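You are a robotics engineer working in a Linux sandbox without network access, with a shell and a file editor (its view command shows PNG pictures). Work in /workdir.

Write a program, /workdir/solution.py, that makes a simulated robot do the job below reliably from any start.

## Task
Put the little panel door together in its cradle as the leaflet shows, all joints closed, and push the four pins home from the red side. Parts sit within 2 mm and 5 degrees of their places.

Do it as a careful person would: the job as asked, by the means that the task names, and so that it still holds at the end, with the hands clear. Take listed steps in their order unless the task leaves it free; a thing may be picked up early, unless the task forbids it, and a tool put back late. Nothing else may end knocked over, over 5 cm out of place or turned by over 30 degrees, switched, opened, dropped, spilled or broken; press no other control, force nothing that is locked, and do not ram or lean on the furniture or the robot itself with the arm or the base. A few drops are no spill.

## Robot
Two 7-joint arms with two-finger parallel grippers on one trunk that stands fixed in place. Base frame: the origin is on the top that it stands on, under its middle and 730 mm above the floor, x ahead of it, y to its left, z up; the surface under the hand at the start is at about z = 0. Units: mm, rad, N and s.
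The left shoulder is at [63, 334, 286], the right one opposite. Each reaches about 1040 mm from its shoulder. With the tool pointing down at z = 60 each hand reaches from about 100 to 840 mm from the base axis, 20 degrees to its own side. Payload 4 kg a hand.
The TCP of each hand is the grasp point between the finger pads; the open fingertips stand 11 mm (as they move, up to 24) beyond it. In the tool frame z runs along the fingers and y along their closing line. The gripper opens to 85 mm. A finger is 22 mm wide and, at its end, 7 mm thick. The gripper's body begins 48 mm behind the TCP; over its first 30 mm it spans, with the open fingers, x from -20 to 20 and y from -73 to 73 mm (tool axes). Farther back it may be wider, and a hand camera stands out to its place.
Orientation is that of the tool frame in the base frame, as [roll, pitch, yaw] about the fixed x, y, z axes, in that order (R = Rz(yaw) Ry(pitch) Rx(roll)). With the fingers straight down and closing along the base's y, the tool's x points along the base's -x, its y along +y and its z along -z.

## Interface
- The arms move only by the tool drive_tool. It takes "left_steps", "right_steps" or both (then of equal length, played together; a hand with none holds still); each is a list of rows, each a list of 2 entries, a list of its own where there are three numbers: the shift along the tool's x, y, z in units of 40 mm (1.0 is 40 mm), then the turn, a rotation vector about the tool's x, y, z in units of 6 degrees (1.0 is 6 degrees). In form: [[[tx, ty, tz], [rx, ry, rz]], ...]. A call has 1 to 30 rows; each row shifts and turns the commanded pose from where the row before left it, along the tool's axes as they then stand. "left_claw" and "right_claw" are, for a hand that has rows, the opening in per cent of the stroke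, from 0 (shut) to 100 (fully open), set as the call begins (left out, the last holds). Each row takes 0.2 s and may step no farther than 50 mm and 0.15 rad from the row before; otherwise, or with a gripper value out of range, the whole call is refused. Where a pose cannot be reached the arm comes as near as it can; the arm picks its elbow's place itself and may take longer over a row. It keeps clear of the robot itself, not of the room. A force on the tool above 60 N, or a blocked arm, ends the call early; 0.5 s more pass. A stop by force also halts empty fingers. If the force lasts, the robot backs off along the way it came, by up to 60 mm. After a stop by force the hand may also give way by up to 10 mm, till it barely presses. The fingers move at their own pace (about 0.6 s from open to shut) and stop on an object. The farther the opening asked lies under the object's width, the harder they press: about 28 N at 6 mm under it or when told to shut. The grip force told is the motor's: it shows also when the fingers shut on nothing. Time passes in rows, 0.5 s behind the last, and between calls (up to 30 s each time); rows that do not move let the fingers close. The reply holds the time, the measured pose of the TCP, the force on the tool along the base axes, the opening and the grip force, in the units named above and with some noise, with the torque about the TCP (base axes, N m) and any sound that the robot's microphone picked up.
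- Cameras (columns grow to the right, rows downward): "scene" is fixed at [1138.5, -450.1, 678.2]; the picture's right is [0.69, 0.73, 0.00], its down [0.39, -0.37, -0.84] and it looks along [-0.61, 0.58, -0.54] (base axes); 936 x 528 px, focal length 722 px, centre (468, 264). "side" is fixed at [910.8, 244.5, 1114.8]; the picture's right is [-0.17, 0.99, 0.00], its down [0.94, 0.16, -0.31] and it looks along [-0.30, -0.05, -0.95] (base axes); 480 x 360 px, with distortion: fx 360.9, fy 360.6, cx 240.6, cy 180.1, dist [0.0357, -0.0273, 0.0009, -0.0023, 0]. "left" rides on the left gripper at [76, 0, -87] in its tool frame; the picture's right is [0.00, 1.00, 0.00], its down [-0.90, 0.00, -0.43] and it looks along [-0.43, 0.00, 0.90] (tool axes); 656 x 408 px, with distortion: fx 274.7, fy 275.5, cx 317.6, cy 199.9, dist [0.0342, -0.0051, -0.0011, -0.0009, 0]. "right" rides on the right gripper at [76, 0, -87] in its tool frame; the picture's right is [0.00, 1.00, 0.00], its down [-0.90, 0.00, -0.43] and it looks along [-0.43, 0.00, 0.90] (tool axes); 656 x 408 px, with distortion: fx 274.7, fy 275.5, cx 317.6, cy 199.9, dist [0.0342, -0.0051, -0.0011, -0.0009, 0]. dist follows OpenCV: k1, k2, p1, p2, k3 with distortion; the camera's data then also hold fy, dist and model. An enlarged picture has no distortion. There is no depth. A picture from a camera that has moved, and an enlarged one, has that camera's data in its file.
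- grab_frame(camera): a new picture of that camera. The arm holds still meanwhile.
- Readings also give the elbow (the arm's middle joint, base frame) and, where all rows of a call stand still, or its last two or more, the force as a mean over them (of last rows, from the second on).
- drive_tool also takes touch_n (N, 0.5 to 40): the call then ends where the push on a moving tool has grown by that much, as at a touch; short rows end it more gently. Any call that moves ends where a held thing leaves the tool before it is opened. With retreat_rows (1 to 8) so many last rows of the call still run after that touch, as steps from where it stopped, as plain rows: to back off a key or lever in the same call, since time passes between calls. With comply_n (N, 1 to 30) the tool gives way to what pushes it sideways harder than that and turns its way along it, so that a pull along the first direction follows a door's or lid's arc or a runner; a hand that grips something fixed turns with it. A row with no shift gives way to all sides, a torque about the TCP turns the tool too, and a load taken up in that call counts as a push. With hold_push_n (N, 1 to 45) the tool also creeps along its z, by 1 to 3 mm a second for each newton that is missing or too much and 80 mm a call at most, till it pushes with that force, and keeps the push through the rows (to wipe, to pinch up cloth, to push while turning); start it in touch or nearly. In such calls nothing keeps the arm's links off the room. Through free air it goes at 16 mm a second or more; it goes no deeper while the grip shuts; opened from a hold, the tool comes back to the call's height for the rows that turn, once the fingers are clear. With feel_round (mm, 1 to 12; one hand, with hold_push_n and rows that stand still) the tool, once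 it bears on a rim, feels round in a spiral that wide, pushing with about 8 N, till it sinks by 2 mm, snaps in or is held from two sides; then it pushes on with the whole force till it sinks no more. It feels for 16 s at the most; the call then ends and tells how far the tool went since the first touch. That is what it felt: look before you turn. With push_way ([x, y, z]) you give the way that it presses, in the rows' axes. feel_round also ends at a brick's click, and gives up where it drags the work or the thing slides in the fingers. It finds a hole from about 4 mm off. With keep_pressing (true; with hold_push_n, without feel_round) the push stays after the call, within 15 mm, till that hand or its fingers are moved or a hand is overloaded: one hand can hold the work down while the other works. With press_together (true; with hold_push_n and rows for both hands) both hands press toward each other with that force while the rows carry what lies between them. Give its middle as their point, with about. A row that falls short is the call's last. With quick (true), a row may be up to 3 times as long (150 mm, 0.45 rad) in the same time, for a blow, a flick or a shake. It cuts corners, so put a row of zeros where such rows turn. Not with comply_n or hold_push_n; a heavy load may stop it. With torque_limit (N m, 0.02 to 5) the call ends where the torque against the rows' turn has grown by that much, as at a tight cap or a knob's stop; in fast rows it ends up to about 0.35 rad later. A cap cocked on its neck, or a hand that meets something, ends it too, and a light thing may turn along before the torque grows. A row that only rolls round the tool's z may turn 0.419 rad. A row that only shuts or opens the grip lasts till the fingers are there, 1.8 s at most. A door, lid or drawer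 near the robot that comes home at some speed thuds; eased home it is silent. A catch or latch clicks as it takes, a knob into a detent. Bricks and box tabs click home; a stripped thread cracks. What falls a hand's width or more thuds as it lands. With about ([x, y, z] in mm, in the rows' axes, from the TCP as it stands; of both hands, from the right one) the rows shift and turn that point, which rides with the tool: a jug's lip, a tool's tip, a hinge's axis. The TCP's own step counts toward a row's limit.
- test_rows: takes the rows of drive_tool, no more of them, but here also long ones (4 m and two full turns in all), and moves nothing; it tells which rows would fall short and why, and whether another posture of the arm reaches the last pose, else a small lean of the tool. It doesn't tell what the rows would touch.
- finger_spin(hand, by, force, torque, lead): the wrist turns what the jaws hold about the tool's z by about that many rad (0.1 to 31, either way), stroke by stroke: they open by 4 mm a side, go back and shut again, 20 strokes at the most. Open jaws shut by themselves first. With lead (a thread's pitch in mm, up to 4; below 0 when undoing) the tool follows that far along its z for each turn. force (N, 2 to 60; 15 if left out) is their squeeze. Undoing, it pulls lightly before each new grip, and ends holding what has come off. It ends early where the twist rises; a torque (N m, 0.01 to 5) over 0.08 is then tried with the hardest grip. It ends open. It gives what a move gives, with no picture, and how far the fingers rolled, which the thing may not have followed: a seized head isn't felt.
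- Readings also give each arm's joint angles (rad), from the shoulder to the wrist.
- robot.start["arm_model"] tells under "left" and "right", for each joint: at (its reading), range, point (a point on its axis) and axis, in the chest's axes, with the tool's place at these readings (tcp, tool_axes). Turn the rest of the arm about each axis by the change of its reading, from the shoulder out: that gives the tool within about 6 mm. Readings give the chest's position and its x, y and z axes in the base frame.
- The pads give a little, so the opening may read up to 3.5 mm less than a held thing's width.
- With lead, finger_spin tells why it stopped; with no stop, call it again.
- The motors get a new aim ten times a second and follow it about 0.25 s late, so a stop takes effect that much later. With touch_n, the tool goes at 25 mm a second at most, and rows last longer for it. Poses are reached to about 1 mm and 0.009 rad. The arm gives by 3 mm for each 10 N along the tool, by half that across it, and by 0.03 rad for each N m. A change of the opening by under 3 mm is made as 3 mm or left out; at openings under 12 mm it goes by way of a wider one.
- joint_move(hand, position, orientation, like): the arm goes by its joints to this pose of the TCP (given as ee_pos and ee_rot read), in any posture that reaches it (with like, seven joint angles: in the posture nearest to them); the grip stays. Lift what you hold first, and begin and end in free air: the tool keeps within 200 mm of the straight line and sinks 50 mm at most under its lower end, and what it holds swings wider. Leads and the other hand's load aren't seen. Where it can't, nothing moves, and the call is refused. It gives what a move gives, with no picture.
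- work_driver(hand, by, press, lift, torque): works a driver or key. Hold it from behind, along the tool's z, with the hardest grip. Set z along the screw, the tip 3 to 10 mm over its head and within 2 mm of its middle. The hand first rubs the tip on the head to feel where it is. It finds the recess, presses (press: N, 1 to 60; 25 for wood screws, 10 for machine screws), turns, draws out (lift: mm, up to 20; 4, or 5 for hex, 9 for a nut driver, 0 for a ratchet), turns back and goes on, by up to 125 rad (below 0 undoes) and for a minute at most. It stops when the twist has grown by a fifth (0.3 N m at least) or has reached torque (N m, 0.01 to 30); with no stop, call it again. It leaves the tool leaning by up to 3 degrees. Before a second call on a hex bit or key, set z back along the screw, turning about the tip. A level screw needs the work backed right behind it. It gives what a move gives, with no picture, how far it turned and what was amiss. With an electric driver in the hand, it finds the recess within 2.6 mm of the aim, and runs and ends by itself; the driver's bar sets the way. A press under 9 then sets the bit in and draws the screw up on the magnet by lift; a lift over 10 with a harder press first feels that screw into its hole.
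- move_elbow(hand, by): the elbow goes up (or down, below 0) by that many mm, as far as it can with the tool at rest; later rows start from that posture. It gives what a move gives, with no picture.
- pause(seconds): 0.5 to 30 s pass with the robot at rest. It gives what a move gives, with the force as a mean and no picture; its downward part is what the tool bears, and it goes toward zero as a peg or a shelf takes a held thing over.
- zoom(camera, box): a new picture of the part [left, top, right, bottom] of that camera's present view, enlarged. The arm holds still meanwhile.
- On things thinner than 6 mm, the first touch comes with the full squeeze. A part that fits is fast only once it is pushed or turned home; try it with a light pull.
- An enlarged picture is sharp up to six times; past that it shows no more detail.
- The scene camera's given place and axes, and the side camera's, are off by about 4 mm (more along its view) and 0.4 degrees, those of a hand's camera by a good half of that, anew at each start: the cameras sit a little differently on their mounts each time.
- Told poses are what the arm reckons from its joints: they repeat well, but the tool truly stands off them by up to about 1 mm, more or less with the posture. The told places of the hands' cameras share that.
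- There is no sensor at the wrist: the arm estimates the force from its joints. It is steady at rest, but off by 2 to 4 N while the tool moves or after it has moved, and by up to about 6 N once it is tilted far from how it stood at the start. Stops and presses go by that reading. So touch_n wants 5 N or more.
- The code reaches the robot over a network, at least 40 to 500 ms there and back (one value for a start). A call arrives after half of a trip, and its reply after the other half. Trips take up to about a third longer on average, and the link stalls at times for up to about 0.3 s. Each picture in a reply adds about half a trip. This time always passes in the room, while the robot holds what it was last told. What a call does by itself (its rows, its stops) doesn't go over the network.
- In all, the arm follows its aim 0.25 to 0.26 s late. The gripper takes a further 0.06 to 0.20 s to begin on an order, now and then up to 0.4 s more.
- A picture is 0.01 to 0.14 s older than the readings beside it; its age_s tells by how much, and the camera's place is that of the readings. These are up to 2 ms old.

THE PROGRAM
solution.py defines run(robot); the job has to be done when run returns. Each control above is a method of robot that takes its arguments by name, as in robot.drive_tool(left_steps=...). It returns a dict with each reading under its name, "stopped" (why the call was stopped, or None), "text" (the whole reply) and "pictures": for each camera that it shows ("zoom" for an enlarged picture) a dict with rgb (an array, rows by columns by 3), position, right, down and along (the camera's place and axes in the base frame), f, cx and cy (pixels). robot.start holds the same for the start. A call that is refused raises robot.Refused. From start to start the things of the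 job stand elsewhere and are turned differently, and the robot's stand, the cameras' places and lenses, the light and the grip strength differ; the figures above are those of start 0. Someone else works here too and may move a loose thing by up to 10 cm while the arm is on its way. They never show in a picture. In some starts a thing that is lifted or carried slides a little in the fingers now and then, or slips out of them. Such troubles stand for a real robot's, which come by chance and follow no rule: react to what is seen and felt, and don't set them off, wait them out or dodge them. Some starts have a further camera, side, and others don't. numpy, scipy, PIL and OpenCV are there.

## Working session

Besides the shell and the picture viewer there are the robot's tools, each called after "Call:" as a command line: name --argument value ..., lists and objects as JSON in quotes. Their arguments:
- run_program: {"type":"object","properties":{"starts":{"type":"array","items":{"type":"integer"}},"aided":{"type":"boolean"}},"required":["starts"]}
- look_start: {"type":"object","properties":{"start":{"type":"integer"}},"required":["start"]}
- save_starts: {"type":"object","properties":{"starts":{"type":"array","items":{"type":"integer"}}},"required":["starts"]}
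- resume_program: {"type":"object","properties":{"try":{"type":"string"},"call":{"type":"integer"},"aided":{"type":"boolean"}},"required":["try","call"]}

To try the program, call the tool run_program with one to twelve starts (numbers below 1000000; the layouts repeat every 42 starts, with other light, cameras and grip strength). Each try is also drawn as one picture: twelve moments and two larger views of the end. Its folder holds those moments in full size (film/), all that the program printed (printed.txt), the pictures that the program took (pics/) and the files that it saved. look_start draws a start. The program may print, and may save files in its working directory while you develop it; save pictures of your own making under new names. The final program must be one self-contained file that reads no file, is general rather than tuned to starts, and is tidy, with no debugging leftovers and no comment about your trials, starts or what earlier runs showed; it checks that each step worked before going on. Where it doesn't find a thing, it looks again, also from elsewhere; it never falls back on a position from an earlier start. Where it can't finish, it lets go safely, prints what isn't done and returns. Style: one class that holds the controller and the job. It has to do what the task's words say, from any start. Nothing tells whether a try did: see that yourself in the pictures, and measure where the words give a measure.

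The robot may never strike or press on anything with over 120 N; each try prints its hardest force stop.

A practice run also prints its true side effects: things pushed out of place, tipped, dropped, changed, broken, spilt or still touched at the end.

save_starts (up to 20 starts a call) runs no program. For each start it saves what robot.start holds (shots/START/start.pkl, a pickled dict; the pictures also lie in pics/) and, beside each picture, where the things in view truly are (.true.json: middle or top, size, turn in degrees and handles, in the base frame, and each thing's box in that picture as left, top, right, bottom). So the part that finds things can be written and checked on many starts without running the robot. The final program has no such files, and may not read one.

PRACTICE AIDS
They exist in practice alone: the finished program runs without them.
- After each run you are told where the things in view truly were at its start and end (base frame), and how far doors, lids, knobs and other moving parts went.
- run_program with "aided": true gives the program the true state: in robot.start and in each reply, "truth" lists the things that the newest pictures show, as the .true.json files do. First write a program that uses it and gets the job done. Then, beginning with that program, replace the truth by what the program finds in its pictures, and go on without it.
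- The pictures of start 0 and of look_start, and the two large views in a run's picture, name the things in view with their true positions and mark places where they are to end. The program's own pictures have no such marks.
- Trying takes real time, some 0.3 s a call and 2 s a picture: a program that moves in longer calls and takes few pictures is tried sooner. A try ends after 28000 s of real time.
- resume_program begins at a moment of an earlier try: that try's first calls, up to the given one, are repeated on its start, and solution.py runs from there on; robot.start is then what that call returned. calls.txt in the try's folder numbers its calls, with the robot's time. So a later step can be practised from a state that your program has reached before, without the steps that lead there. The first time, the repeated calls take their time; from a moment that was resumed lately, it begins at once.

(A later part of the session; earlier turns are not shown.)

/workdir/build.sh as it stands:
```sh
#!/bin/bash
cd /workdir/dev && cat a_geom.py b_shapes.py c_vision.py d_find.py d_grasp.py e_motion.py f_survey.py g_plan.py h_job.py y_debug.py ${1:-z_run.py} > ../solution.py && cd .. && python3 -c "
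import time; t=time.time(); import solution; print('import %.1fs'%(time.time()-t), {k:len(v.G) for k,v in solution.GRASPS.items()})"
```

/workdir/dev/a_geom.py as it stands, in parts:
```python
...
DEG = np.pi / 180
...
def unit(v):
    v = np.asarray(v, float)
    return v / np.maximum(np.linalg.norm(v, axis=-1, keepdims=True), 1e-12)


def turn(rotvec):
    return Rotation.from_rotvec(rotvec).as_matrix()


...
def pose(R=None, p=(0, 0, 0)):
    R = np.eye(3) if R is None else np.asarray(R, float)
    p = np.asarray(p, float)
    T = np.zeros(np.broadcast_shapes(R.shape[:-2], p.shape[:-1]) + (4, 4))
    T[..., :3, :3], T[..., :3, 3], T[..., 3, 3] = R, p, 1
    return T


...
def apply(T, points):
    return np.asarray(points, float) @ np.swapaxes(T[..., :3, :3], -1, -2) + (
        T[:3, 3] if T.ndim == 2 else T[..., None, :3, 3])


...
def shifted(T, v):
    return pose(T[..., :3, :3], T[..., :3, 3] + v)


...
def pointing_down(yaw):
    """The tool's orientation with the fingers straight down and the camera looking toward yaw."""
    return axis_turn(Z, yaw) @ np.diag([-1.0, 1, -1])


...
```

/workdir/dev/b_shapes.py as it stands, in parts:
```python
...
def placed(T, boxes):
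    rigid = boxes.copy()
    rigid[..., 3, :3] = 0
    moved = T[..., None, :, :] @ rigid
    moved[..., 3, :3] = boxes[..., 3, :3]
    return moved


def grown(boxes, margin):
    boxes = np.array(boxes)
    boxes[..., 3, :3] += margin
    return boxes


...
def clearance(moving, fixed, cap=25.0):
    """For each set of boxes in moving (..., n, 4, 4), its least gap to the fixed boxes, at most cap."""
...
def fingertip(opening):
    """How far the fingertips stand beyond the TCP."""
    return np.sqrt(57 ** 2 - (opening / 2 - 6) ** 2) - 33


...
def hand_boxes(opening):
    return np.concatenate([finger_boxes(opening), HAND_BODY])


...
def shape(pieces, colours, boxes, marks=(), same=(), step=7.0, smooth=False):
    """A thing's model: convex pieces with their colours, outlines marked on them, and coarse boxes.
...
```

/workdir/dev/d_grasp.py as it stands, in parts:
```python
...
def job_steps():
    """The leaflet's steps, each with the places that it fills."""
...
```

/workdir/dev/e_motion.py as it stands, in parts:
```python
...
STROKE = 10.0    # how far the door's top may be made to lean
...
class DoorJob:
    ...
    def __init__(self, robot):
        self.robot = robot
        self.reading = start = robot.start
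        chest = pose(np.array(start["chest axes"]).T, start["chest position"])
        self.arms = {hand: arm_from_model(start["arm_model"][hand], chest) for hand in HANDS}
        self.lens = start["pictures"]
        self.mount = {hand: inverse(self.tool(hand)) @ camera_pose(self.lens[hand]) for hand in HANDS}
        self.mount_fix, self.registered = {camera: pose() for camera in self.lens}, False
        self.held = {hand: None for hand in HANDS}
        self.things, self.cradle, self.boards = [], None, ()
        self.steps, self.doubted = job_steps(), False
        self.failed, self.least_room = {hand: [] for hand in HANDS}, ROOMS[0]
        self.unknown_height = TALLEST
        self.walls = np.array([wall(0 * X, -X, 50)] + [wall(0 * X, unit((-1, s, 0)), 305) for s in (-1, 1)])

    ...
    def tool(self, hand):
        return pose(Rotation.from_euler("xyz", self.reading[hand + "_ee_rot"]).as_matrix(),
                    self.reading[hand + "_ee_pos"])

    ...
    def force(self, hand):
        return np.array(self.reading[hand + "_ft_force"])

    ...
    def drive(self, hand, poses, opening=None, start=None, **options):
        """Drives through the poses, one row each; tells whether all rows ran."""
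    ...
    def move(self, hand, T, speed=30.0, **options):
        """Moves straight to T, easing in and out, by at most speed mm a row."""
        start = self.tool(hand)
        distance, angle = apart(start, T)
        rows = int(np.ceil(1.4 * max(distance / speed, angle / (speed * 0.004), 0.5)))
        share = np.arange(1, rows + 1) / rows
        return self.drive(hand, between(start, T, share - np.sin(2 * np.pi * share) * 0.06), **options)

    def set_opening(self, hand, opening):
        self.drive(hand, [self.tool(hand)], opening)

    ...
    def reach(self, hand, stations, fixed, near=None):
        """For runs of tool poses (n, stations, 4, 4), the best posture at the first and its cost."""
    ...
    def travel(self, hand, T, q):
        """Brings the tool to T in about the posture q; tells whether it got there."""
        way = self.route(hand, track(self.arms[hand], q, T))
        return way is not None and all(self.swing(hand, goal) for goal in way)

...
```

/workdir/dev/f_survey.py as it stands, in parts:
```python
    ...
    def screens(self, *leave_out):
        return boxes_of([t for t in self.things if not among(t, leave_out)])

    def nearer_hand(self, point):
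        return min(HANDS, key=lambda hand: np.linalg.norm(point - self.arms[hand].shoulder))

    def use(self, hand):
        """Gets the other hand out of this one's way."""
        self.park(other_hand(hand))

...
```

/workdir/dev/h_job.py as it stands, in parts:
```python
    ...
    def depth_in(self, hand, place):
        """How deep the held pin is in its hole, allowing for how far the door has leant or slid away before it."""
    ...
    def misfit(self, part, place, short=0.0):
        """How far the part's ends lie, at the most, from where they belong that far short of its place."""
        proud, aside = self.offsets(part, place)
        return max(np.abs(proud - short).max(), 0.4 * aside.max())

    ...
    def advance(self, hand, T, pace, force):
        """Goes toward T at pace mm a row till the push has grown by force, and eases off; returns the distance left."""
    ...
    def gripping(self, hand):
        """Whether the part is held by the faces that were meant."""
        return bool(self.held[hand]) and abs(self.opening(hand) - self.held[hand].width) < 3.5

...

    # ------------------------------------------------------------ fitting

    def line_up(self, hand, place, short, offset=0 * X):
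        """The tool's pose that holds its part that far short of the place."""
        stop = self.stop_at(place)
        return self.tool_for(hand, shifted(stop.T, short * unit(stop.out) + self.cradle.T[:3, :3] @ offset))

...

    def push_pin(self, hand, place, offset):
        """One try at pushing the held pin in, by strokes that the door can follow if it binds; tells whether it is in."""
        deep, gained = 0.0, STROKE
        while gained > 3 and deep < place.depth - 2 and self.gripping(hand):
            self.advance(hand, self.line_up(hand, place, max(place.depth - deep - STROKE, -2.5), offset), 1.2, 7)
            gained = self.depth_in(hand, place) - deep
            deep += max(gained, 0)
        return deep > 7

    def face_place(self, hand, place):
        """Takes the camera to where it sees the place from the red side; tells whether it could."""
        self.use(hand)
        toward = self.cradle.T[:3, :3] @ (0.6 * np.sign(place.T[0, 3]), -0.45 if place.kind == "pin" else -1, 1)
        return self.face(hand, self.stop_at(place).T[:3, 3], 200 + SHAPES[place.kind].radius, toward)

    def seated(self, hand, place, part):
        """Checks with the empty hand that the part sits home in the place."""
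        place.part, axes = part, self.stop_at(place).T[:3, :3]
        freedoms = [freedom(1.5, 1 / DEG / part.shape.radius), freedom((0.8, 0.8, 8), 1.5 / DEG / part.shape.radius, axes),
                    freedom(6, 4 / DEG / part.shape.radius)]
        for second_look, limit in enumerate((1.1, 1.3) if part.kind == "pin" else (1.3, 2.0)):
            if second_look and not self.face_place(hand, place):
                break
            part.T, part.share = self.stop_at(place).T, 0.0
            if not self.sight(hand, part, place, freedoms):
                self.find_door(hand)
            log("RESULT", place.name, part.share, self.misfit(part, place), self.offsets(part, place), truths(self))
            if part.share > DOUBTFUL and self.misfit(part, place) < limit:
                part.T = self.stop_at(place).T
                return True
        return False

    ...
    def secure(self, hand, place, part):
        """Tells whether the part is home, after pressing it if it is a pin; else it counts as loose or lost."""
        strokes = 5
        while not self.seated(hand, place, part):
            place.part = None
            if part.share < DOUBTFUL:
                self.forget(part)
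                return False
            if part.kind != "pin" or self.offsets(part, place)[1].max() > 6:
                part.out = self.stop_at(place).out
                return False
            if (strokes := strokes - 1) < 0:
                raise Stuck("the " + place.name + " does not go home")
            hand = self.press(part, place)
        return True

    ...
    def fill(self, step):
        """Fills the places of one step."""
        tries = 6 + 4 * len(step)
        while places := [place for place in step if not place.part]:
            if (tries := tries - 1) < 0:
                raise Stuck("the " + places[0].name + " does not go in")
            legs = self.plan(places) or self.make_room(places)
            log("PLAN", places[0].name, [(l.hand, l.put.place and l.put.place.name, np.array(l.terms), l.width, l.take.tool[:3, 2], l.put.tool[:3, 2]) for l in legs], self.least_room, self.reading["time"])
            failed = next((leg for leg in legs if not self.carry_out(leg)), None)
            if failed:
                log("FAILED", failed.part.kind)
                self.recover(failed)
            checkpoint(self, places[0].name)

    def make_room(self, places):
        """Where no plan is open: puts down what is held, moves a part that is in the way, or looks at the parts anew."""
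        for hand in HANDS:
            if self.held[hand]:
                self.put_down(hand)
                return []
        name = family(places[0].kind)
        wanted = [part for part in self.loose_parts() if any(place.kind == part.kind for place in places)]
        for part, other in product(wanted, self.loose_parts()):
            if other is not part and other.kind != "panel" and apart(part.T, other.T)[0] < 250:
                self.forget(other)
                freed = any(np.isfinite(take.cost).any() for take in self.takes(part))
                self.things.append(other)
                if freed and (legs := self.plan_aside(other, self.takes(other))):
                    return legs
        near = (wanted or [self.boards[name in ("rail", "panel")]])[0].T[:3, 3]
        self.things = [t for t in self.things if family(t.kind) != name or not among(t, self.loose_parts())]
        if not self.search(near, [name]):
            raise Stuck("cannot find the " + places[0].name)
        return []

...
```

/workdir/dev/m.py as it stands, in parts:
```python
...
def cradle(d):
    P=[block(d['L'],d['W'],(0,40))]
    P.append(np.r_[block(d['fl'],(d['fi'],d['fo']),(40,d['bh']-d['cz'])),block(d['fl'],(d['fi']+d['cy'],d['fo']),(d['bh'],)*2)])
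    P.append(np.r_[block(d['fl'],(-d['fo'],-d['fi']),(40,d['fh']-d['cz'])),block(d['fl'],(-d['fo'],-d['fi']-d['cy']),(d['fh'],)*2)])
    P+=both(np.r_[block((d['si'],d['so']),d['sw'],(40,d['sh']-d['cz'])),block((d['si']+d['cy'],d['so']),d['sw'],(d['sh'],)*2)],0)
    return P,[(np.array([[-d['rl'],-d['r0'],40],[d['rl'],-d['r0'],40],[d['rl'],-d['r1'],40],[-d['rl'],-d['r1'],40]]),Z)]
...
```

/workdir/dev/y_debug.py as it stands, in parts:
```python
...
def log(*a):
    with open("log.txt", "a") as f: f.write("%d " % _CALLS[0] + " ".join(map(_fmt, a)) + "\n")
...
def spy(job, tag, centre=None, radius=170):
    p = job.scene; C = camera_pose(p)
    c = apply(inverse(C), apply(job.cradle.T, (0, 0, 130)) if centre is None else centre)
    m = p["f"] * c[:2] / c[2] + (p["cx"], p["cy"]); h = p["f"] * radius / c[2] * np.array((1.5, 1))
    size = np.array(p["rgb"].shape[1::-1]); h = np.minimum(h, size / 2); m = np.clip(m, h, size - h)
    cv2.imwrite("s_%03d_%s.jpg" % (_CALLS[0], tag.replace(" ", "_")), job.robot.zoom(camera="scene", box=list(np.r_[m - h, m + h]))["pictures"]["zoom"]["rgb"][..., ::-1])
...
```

View /tmp/b.jpg

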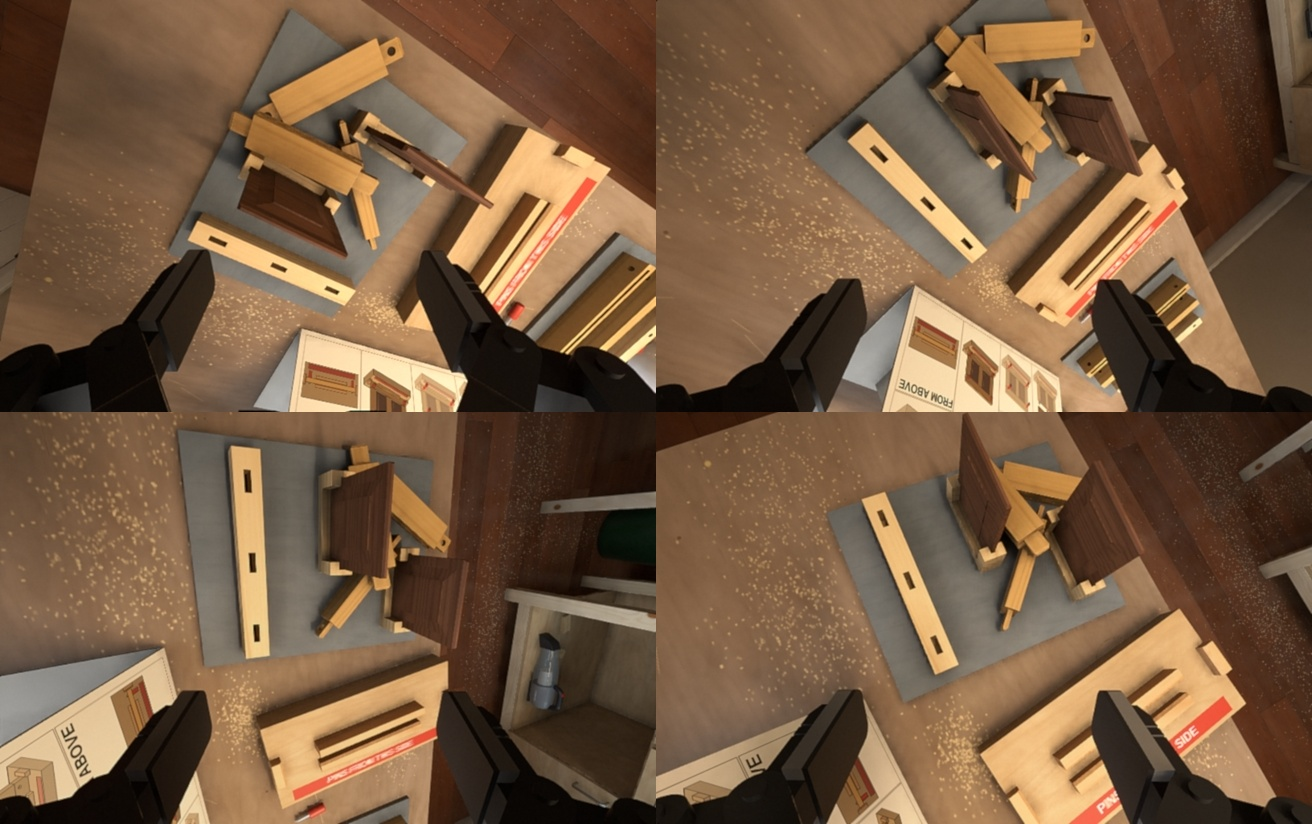

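```bash
cd /workdir && echo /workdir/runs/014_start0/ck_358.pkl > resume.txt
```

```text
(no output)
```

Call:
resume_program --try "014_start0" --call 358 --aided true

```text
start 0: the program ran to its end; ended at 898 s after 152 calls; force stops 0; side effects: none; picture: runs/016_start0/film.png
truly, at the start (base frame, mm): door cradle middle [544.0, 364.0, 32.0], turned 180.0 degrees; oak stile middle [548.0, 66.0, 27.0], turned -180.0 degrees; oak stile middle [549.0, -4.0, 27.0], turned -180.0 degrees; drawbore pin middle [404.0, -58.0, 17.0], turned -30.0 degrees; drawbore pin middle [542.0, -129.0, 16.0], turned -69.0 degrees; drawbore pin middle [661.0, -45.0, 16.0], turned 66.0 degrees; drawbore pin middle [425.0, -134.0, 16.0], turned -28.0 degrees; oak end rail middle [416.0, 605.0, 32.0], turned -55.0 degrees; oak centre rail middle [350.0, 524.0, 10.0], turned -89.0 degrees; oak end rail middle [591.0, 518.0, 18.0], turned 95.0 degrees; raised walnut panel middle [659.0, 593.0, 78.0], turned 99.0 degrees; raised walnut panel middle [553.0, 657.0, 78.0], turned 99.0 degrees; orange featherboard middle [316.0, -310.0, 7.0], turned -179.0 degrees; black star knob middle [415.0, -505.0, 14.0], turned -90.0 degrees; new featherboard middle [316.0, -405.0, 7.0], turned 176.0 degrees; door leaflet middle [257.0, 215.0, 133.0], turned 94.0 degrees
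truly, at the end (base frame, mm): door cradle middle [544.0, 364.0, 32.0], turned 180.0 degrees; oak stile middle [544.0, 364.0, 57.0], turned 0.0 degrees; oak stile middle [544.0, 364.0, 211.0], turned 180.0 degrees; drawbore pin middle [661.0, 375.0, 63.0], turned -179.0 degrees; drawbore pin middle [428.0, 376.0, 63.0], turned 177.0 degrees; drawbore pin middle [661.0, 376.0, 205.0], turned -179.0 degrees; drawbore pin middle [427.0, 376.0, 205.0], turned 178.0 degrees; oak end rail middle [427.0, 365.0, 134.0], turned -1.0 degrees; oak centre rail middle [544.0, 364.0, 134.0], turned 0.0 degrees; oak end rail middle [661.0, 363.0, 134.0], turned 180.0 degrees; raised walnut panel middle [486.0, 365.0, 134.0], turned 180.0 degrees; raised walnut panel middle [603.0, 364.0, 134.0], turned 180.0 degrees; black star knob middle [415.0, -505.0, 14.0], turned -90.0 degrees; rail and panel board middle [554.0, 617.0, 25.0], turned 99.0 degrees
The door is assembled and pinned.
```

```bash
cd /workdir && grep -Ev "scene|TRUTH-OFF|  door|  part|room" runs/016_start0/log.txt | cut -c1-190 | sed -E 's/st\[[-0-9,]*\]\/0 //; s/ra\[.*//' | head -80
```

```text
358 PLAN first upper pin ((left second upper pin [0.3 0.7 0.4] 15 [-0.0 0.0 -1.0] [0.0 -0.0 -1.0])) 0.80 659.40
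363 hover pin [-0.6 -2.3 -0.3][-0.7 0.0 0.8] 0.85 86.71 0.67
365     advance True 0.49 [2.1 -0.5 1.5] 38.30
366 hover pin [-0.4 -0.5 -0.0][0.1 -0.0 -0.4] 0.90 87.44 0.67
370     advance True 0.99 [1.8 0.2 1.3] 38.30
371 closed [0.9 0.5 -0.2][-0.1 0.1 0.3] 14.90 [1.9 0.2 1.4]
378     advance True 1.02 [1.6 0.6 0.6] 14.90
384     advance True 1.11 [0.6 2.0 0.2] 14.90
386   depth 3.68 nominal 10.62 0.73 st[-1,0,57]/1 st[0,4,211]/178 pi[-117,-10,63]/92 pi[116,-12,63]/91 pi[117,-25,20
387     advance True 0.67 [0.1 2.6 2.7] 14.90
389   depth 4.16 nominal 13.46 0.73 st[0,0,57]/2 st[-1,7,211]/177 pi[-117,-10,63]/91 pi[116,-12,63]/90 pi[116,-23,20
389 RETRY second upper pin
392     advance True 1.05 [0.5 1.3 -1.0] 14.90
398     advance True 1.18 [0.9 2.0 -1.0] 14.90
400   depth 10.16 nominal 10.81 0.74 st[-2,-1,211]/180 pi[-117,-12,63]/92 pi[116,-12,63]/92 pi[116,-25,2
401     advance True 0.63 [1.9 2.1 0.4] 14.90
403   depth 18.40 nominal 19.83 0.73 st[-1,0,211]/179 pi[-117,-12,63]/92 pi[116,-12,63]/92 pi[117,-15,20
404     advance True 0.27 [1.5 2.0 0.4] 14.90
406   depth 22.17 nominal 26.38 0.71 st[-1,3,211]/178 pi[-117,-12,63]/92 pi[116,-12,63]/92 pi[116,-9,205
410 RESULT second upper pin 0.88 1.12 ([1.1 1.1] [0.9 1.0]) st[-1,-1,211]/180 pi[-117,-12,62]/92 pi[116,-12,64]/92 pi[116,-14,206]/92 
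413 RESULT second upper pin 0.90 1.53 ([1.5 1.5] [0.7 0.8]) st[-1,-1,211]/180 pi[-117,-12,63]/92 pi[116,-12,63]/92 pi[116,-14,205]/92 
413 PRESS second upper pin left 1.52 [2.2 2.2 0.1 0.1 0.0 0.1 0.1 0.0 0.5 0.0] [0.5 -0.7 -0.5]
420     advance True 0.72 [1.7 1.6 0.8] 0.00
424 RESULT second upper pin 0.83 0.33 ([0.3 0.3] [0.6 0.2]) st[0,-1,211]/180 pi[-117,-12,63]/92 pi[116,-12,63]/92 pi[117,-12,205]/92 
424 CHECKPOINT first upper pin 762.20
424 PLAN first upper pin ((left first upper pin [0.0 3.7 2.1] 15 [-0.1 -0.2 -1.0] [0.0 0.0 -1.0])) 0.80 762.20
429 hover pin [-1.1 -3.0 0.3][1.2 2.3 1.2] 0.82 81.43 0.74
431     advance True 1.00 [2.0 1.0 0.3] 22.10
432 hover pin [-0.2 0.1 0.2][0.4 0.4 -0.1] 0.85 82.33 0.75
436     advance True 0.80 [0.0 -0.1 2.2] 22.10
437 closed [2.1 0.9 1.5][0.1 -0.1 0.3] 14.50 [-0.4 -0.3 1.6]
443     advance True 0.96 [0.8 0.7 0.2] 14.50
449     advance True 0.68 [0.3 1.2 -0.1] 14.50
451   depth 4.60 nominal 10.26 0.74 st[0,0,57]/1 st[-1,5,211]/178 pi[-117,-12,63]/92 pi[116,-12,63]/91 pi[-119,-27,2
452     advance True 0.71 [1.9 2.1 1.7] 14.50
454   depth 4.34 nominal 14.31 0.74 st[0,0,57]/2 st[-1,9,211]/176 pi[-117,-11,63]/90 pi[116,-12,63]/90 pi[-118,-23,2
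454 RETRY first upper pin
457     advance True 0.60 [1.1 0.1 -0.6] 14.50
463     advance True 1.33 [1.7 1.2 -0.1] 14.50
465   depth 4.46 nominal 8.74 0.74 st[-1,4,211]/178 pi[-117,-12,62]/92 pi[116,-12,63]/92 pi[-118,-28,2
466     advance True 0.79 [1.7 2.2 2.4] 14.50
468   depth 4.09 nominal 13.88 0.73 st[0,0,57]/2 st[-1,9,211]/176 pi[-117,-11,62]/90 pi[116,-12,63]/90 pi[-118,-22,2
468 RETRY first upper pin
471     advance True 0.56 [1.3 0.0 -0.5] 14.50
477     advance True 0.70 [1.1 1.4 -0.1] 14.50
479   depth 10.59 nominal 9.99 0.76 st[-1,-2,211]/180 pi[-117,-12,62]/92 pi[116,-12,63]/92 pi[-118,-27,
480     advance True 0.32 [0.9 1.8 -1.7] 14.50
482   depth 17.88 nominal 20.15 0.74 st[-1,1,211]/179 pi[-117,-12,62]/92 pi[116,-12,63]/92 pi[-118,-16,2
483     advance True 0.09 [1.0 1.5 -1.3] 14.50
485   depth 23.32 nominal 26.34 0.73 st[-1,1,211]/179 pi[-117,-12,62]/92 pi[116,-12,63]/92 pi[-118,-10,2
489 RESULT first upper pin 0.87 1.15 ([1.2 1.1] [0.6 1.6]) st[-1,-2,211]/180 pi[-117,-12,62]/92 pi[116,-12,64]/92 pi[-118,-14,204]/92 pi[116,-13,206]/92 
492 RESULT first upper pin 0.87 0.94 ([0.9 0.9] [0.8 1.7]) st[-1,-1,211]/180 pi[-117,-12,62]/92 pi[116,-12,64]/92 pi[-118,-14,204]/92 pi[116,-13,206]/92 
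492 CHECKPOINT first upper pin 854.00
496 RESULT first lower pin 0.86 0.70 ([0.3 0.2] [1.1 1.7]) st[-1,-1,211]/180 pi[-117,-12,62]/92 pi[116,-12,63]/92 pi[-118,-14,204]/92 pi[116,-13,205]/92 
499 RESULT second lower pin 0.86 0.83 ([0.5 0.5] [0.9 2.1]) st[-1,-1,211]/180 pi[-117,-12,63]/92 pi[116,-12,63]/92 pi[-118,-13,205]/92 pi[116,-12,205]/92 
502 RESULT first upper pin 0.88 0.80 ([0.8 0.7] [0.9 1.5]) st[-1,-1,211]/180 pi[-117,-12,62]/92 pi[116,-12,64]/92 pi[-118,-13,204]/92 pi[116,-12,206]/92 
505 RESULT second upper pin 0.91 0.39 ([0.2 0.2] [0.8 1.0]) st[-1,-1,211]/180 pi[-117,-12,63]/92 pi[116,-12,63]/92 pi[-117,-14,205]/92 pi[117,-13,205]/92 
508 END 893.80 st[-1,-1,211]/180 pi[-117,-12,63]/92 pi[116,-12,63]/92 pi[-117,-14,205]/92 pi[117,-13,205]/92 
```

```bash
cd /workdir && python3 - <<'EOF'
s = open('dev/h_job.py').read()
def sub(old, new):
    global s
    assert old in s, old
    s = s.replace(old, new, 1)
def method(name, nxt, new):
    global s
    a, b = s.index("    def %s(" % name), s.index(nxt if nxt.startswith(" ") else "    def %s(" % nxt)
    s = s[:a] + new + "\n" + s[b:]
sub("0.4 * aside.max())", "0.5 * (aside.max() - 1.5))")
method("push_pin", "face_place", '''    def wiggle(self, hand):
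        """Circles a little in the plane of the door, so that a pin that has caught finds its way."""
        angle = np.arange(1, 19)[:, None] * 45 * DEG
        circles = np.minimum(0.9 + 0.1 * angle, 14.2 - angle) * (np.cos(angle) * self.cradle.T[:3, 0] + np.sin(angle) * Z)
        self.drive(hand, shifted(self.tool(hand), circles), touch_n=10)

    def push_pin(self, hand, place, offset):
        """One try at pushing the held pin in, by strokes that the door can follow if it binds; tells whether it is in."""
        deep, before = 0.0, -STROKE
        while before + 3 < deep < place.depth - 3 and self.gripping(hand):
            aim = min(deep + STROKE, place.depth + 2.5)
            self.advance(hand, self.line_up(hand, place, place.depth - aim, offset), 1.2, 7)
            before, deep = deep, self.depth_in(hand, place)
            if deep < min(aim, place.depth) - 3:
                self.wiggle(hand)
                deep = self.depth_in(hand, place)
        return max(before, deep) > 7.5
''')
sub("def seated(self, hand, place, part):", "def seated(self, hand, place, part, limits):")
sub('''        """Checks with the empty hand that the part sits home in the place."""''',
    '''        """Checks with the empty hand that the part sits home, by a limit for the first look and one for a second."""''')
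sub('''enumerate((1.1, 1.3) if part.kind == "pin" else (1.3, 2.0)):''', '''enumerate(limits):''')
sub('''        strokes = 5
        while not self.seated(hand, place, part):
''', '''        strokes = 0
        while not self.seated(hand, place, part, (1.3, 2.0) if part.kind != "pin" else (0.7, 0.7 + 0.3 * min(strokes, 3))):
''')
sub("if (strokes := strokes - 1) < 0:", "if (strokes := strokes + 1) > 5:")

sub('''    # ------------------------------------------------------------ fitting
''', '''    def drag(self, part):
        """Draws a part that cannot be grasped toward more room, under the tips of the shut fingers."""
        fixed, shares = self.screens(part), np.linspace(0, 1, 9)[:, None]
        ways = np.array([length * turn(k * 20 * DEG * Z) @ X for k in range(18) for length in (40, 70, 100)])
        gaps = clearance(placed(shifted(part.T, ways[:, None] * shares + 3 * Z), part.shape.boxes), fixed)
        room = clearance(placed(shifted(part.T, ways + 20 * Z), grown(part.shape.boxes, (0, 0, 0))), fixed[fixed[:, 2, 3] > 12], 60)
        merit = room + 4 * np.minimum(gaps.min(1) - np.minimum(gaps[:, 0], 0), 0) - 0.1 * np.linalg.norm(ways, axis=1)
        top = apply(part.T, 0 * Z) + Z * (part.shape.boxes[0, 3, :3] / np.maximum(np.abs(part.T[2, :3]), 0.01)).min()
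        turns = np.concatenate([turn(lean * DEG * unit(np.cross(Z, -top))) @ pointing_down(np.arange(24) * 15 * DEG)
                                for lean in (0, 20, 35)])
        tools = pose(turns, top - fingertip(0) * turns[:, :, 2])
        hand = self.nearer_hand(top)
        self.use(hand)
        for way in ways[np.argsort(-merit)[:12]]:
            stations = shifted(tools[:, None], np.r_[[60 * Z], shares * way, [way + 60 * Z]])
            q, cost = self.reach(hand, stations, fixed)
            cost += np.where(clearance(placed(stations, hand_boxes(0)), fixed).min(1) > 3, 0, np.inf)
            log("DRAG", part.kind, way, cost.min())
            if np.isfinite(cost.min()):
                self.set_opening(hand, 0)
                start, touch = stations[cost.argmin(), :2]
                if self.travel(hand, start, q[cost.argmin()]):
                    self.advance(hand, shifted(touch, -8 * Z), 3, 6)
                    spy(self, "drag", top)
                    self.drive(hand, shifted(self.tool(hand), np.linspace(0, 1, 16)[:, None] * way), hold_push_n=8,
                               push_way=list(-touch[2, :3]))
                    log("  dragged", self.reading["stopped"], self.tool(hand)[:3, 3] - touch[:3, 3], self.force(hand))
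                    spy(self, "drag", top)
                    self.move(hand, shifted(self.tool(hand), 60 * Z), 15)
                    part.T = shifted(part.T, way)
                    return

    # ------------------------------------------------------------ fitting
''')
sub('''        near = (wanted or [''', '''        if wanted and self.reviewed and name != "panel":
            self.drag(max(wanted, key=lambda part: part.T[2, 3]))
        self.reviewed = True
        near = (wanted or [''')
sub('''        tries = 6 + 4 * len(step)
''', '''        tries, self.reviewed = 6 + 4 * len(step), False
''')
open('dev/h_job.py', 'w').write(s)
s = open('dev/e_motion.py').read()
sub("self.steps, self.doubted = job_steps(), False", "self.steps, self.doubted, self.reviewed = job_steps(), False, False")
open('dev/e_motion.py', 'w').write(s)
EOF
./build.sh; echo /workdir/runs/014_start22/ck_280.pkl > resume.txt
```

```text
import 1.7s {'stile': 756, 'end rail': 1168, 'centre rail': 584, 'panel': 104, 'pin': 712}
```

Call:
resume_program --try "014_start22" --call 280 --aided true

```text
start 22: the program ran to its end; ended at 1640 s after 480 calls; force stops 0; side effects: none; picture: runs/017_start22/film.png
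truly, at the start (base frame, mm): door cradle middle [495.0, 9.0, 32.0], turned -39.0 degrees; oak stile middle [286.0, -129.0, 27.0], turned 135.0 degrees; oak stile middle [237.0, -179.0, 27.0], turned 135.0 degrees; drawbore pin middle [156.0, -279.0, 16.0], turned -102.0 degrees; drawbore pin middle [323.0, -32.0, 8.0], turned 54.0 degrees; drawbore pin middle [271.0, -277.0, 16.0], turned -169.0 degrees; drawbore pin middle [42.0, -231.0, 8.0], turned -144.0 degrees; oak end rail middle [764.0, 171.0, 18.0], turned -171.0 degrees; oak centre rail middle [708.0, 217.0, 42.0], turned -39.0 degrees; oak end rail middle [644.0, 170.0, 27.0], turned -94.0 degrees; raised walnut panel middle [679.0, 118.0, 78.0], turned 41.0 degrees; raised walnut panel middle [676.0, 242.0, 78.0], turned 41.0 degrees; stile and pin board middle [227.0, -190.0, 18.0], turned 45.0 degrees
truly, at the end (base frame, mm): door cradle middle [508.0, 14.0, 32.0], turned -34.0 degrees; oak stile middle [507.0, 14.0, 57.0], turned 146.0 degrees; oak stile middle [508.0, 14.0, 211.0], turned 146.0 degrees; drawbore pin middle [404.0, 70.0, 205.0], turned -35.0 degrees; drawbore pin middle [598.0, -60.0, 63.0], turned -31.0 degrees; drawbore pin middle [404.0, 70.0, 63.0], turned -34.0 degrees; drawbore pin middle [598.0, -60.0, 205.0], turned 73.0 degrees; oak end rail middle [410.0, 80.0, 134.0], turned -34.0 degrees; oak centre rail middle [507.0, 14.0, 134.0], turned 146.0 degrees; oak end rail middle [604.0, -51.0, 134.0], turned 146.0 degrees; raised walnut panel middle [556.0, -19.0, 134.0], turned -34.0 degrees; raised walnut panel middle [459.0, 47.0, 134.0], turned 146.0 degrees
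The door is assembled and pinned.
```

```bash
cd /workdir && grep -E "PLAN|FAILED|DRAG|dragged|SLIP|RETRY|PRESS|depth|search|found|STOPPED|door found|END|TRUTH-OFF" runs/017_start22/log.txt | cut -c1-170 | sed -E 's/st\[.*//' | head -90; ls runs/017_start22/s_*
```

```text
280 search left [707.7 217.5 0.0] Counter({'rail': 1})
281 TRUTH-OFF oak centre rail [715.0 217.0 24.0] -61.00 88 328.78
281 TRUTH-OFF raised walnut panel [675.0 110.0 78.0] 40.00 0 8.67
281 TRUTH-OFF raised walnut panel [676.0 233.0 78.0] 40.00 0 9.67
282 TRUTH-OFF door cradle [508.0 14.0 32.0] -34.00 0 15.19
282 TRUTH-OFF oak stile [507.0 15.0 57.0] 146.00 0 14.48
282 TRUTH-OFF oak end rail [410.0 80.0 134.0] -34.00 0 8.01
282 TRUTH-OFF oak centre rail [716.0 217.0 24.0] -60.00 90 329.18
282 TRUTH-OFF oak end rail [604.0 -51.0 134.0] 146.00 0 22.91
291 found centre rail [716.3 217.0 26.1] 0.80 522.74 0.69
301 PLAN centre rail () -1.50 650.40
301 DRAG centre rail [94.0 34.2 0.0] inf
301 DRAG centre rail [100.0 0.0 0.0] inf
301 DRAG centre rail [65.8 23.9 0.0] inf
301 DRAG centre rail [37.6 13.7 0.0] inf
301 DRAG centre rail [40.0 0.0 0.0] inf
301 DRAG centre rail [30.6 25.7 0.0] 0.11
306 TRUTH-OFF oak centre rail [716.0 216.0 18.0] -57.00 90 7.22
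308 TRUTH-OFF oak centre rail [747.0 240.0 18.0] -56.00 90 37.85
308   dragged None [30.4 23.9 -6.7] [-3.5 -0.6 9.6]
310 search left [747.1 244.3 0.0] Counter({'rail': 1})
320 found centre rail [746.6 240.1 20.3] 0.77 440.46 0.77
341 PLAN centre rail () -1.50 757.90
341 PLAN centre rail ((left None [8.6 0.5 0.7] 19.70 [0.2 0.1 -1.0] [0.2 -0.2 -1.0]) (right centre rail [1.4 1.0 0.0] 36.00 [-0.6 0.6 -0.5] [0.3 0.4 -0.9])) 0.80 757.90
354 FAILED centre rail
354 PLAN centre rail ((left None [8.6 0.6 0.7] 19.70 [0.2 0.1 -1.0] [-0.2 0.2 -1.0]) (right centre rail [1.4 1.0 0.0] 36.00 [-0.6 0.6 -0.5] [0.3 0.4 -0.9])) 0.80 781.90
369 REFUSED joint_move it found no way there; nothing moved
413 PLAN first panel ((left first panel [0.0 0.0 0.0] 13.80 [0.0 -0.0 -1.0] [0.0 0.0 -1.0])) 0.80 917.10
445 PLAN second panel ((left second panel [0.2 0.0 0.1] 13.80 [0.2 0.2 -1.0] [0.2 -0.1 -1.0])) 0.80 982.00
478 PLAN top stile ((left top stile [0.0 0.0 0.7] 18 [-0.0 -0.0 -1.0] [0.0 -0.0 -1.0])) 0.80 1040.80
511 PLAN first lower pin ((right second lower pin [1.0 1.0 1.5] 15 [-0.2 0.1 -1.0] [-0.3 0.5 -0.8])) 0.80 1088.80
537   depth 9.17 nominal 9.65 0.79 
540   depth 19.16 nominal 19.52 0.76 
543   depth 24.42 nominal 24.57 0.77 
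547 PLAN first lower pin ((left first lower pin [2.2 1.8 0.6] 15 [0.1 -0.4 -0.9] [0.5 0.3 -0.8])) 0.80 1156.10
576   depth 9.72 nominal 9.86 0.79 
579   depth 19.70 nominal 19.76 0.79 
582   depth 25.06 nominal 25.59 0.79 
586 PLAN first upper pin ((right None [1.9 6.6 2.5] 15 [-0.7 0.3 -0.7] [-0.7 -0.2 -0.7]) (left first upper pin [0.3 0.7 0.4] 15 [0.0 -0.0 -1.0] [0.2 -0.1 -1.0])) -1.50 12
601 REFUSED joint_move it found no way there; nothing moved
602 REFUSED joint_move it found no way there; nothing moved
638   depth 10.35 nominal 10.58 0.72 
641   depth 16.74 nominal 19.84 0.68 
644   depth 18.75 nominal 19.54 0.64 
645 TRUTH-OFF drawbore pin [402.0 67.0 204.0] -33.00 93 8.14
651 PRESS first upper pin left 4.59 [inf inf 2.4 2.8 0.4 0.7 0.2 0.0 0.5 0.0] [0.3 0.4 -0.9]
658 TRUTH-OFF oak stile [512.0 22.0 211.0] 146.00 177 9.71
658 TRUTH-OFF drawbore pin [407.0 75.0 205.0] -33.00 90 10.44
665 PRESS first upper pin left 1.56 [inf inf 2.6 3.0 0.4 0.7 0.2 0.0 0.5 0.0] [0.3 0.4 -0.9]
672 TRUTH-OFF oak stile [510.0 19.0 211.0] 146.00 178 7.81
676 PLAN second upper pin ((left None [8.0 13.3 0.5] 52 [-0.6 -0.4 -0.7] [0.0 -0.0 -1.0]) (right second upper pin [0.3 0.6 0.7] 15 [0.0 -0.0 -1.0] [0.0 -0.0 -1.0])) -1.50
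725   depth 1.60 nominal 10.35 0.71 
728   depth 9.56 nominal 9.46 0.71 
731   depth 19.08 nominal 19.65 0.72 
734   depth 24.30 nominal 26.99 0.68 
758 END 1635.20 
runs/017_start22/s_306_drag.jpg
runs/017_start22/s_308_drag.jpg
runs/017_start22/s_658_press.jpg
runs/017_start22/s_672_press.jpg
runs/017_start22/s_759_end.jpg
```

```bash
cd /workdir && sed -i 's/grown(part.shape.boxes, (0, 0, 0))/part.shape.boxes/' dev/h_job.py && ./build.sh && cat > dev/sm.sh <<'EOF'
#!/bin/bash
# summary of a batch: sm.sh RUNNUMBER
for d in /workdir/runs/$1_start*; do echo "== $(basename $d) $(tail -1 $d/printed.txt | cut -c1-150)"; grep -E "${2:-FAILED|SLIPPED|RETRY|TRUTH-OFF|STOPPED|gone|search|door found|PRESS|DRAG}" $d/log.txt | cut -c1-${3:-130} | head -${4:-14}; done
EOF
```

```text
import 1.8s {'stile': 756, 'end rail': 1168, 'centre rail': 584, 'panel': 104, 'pin': 712}
```

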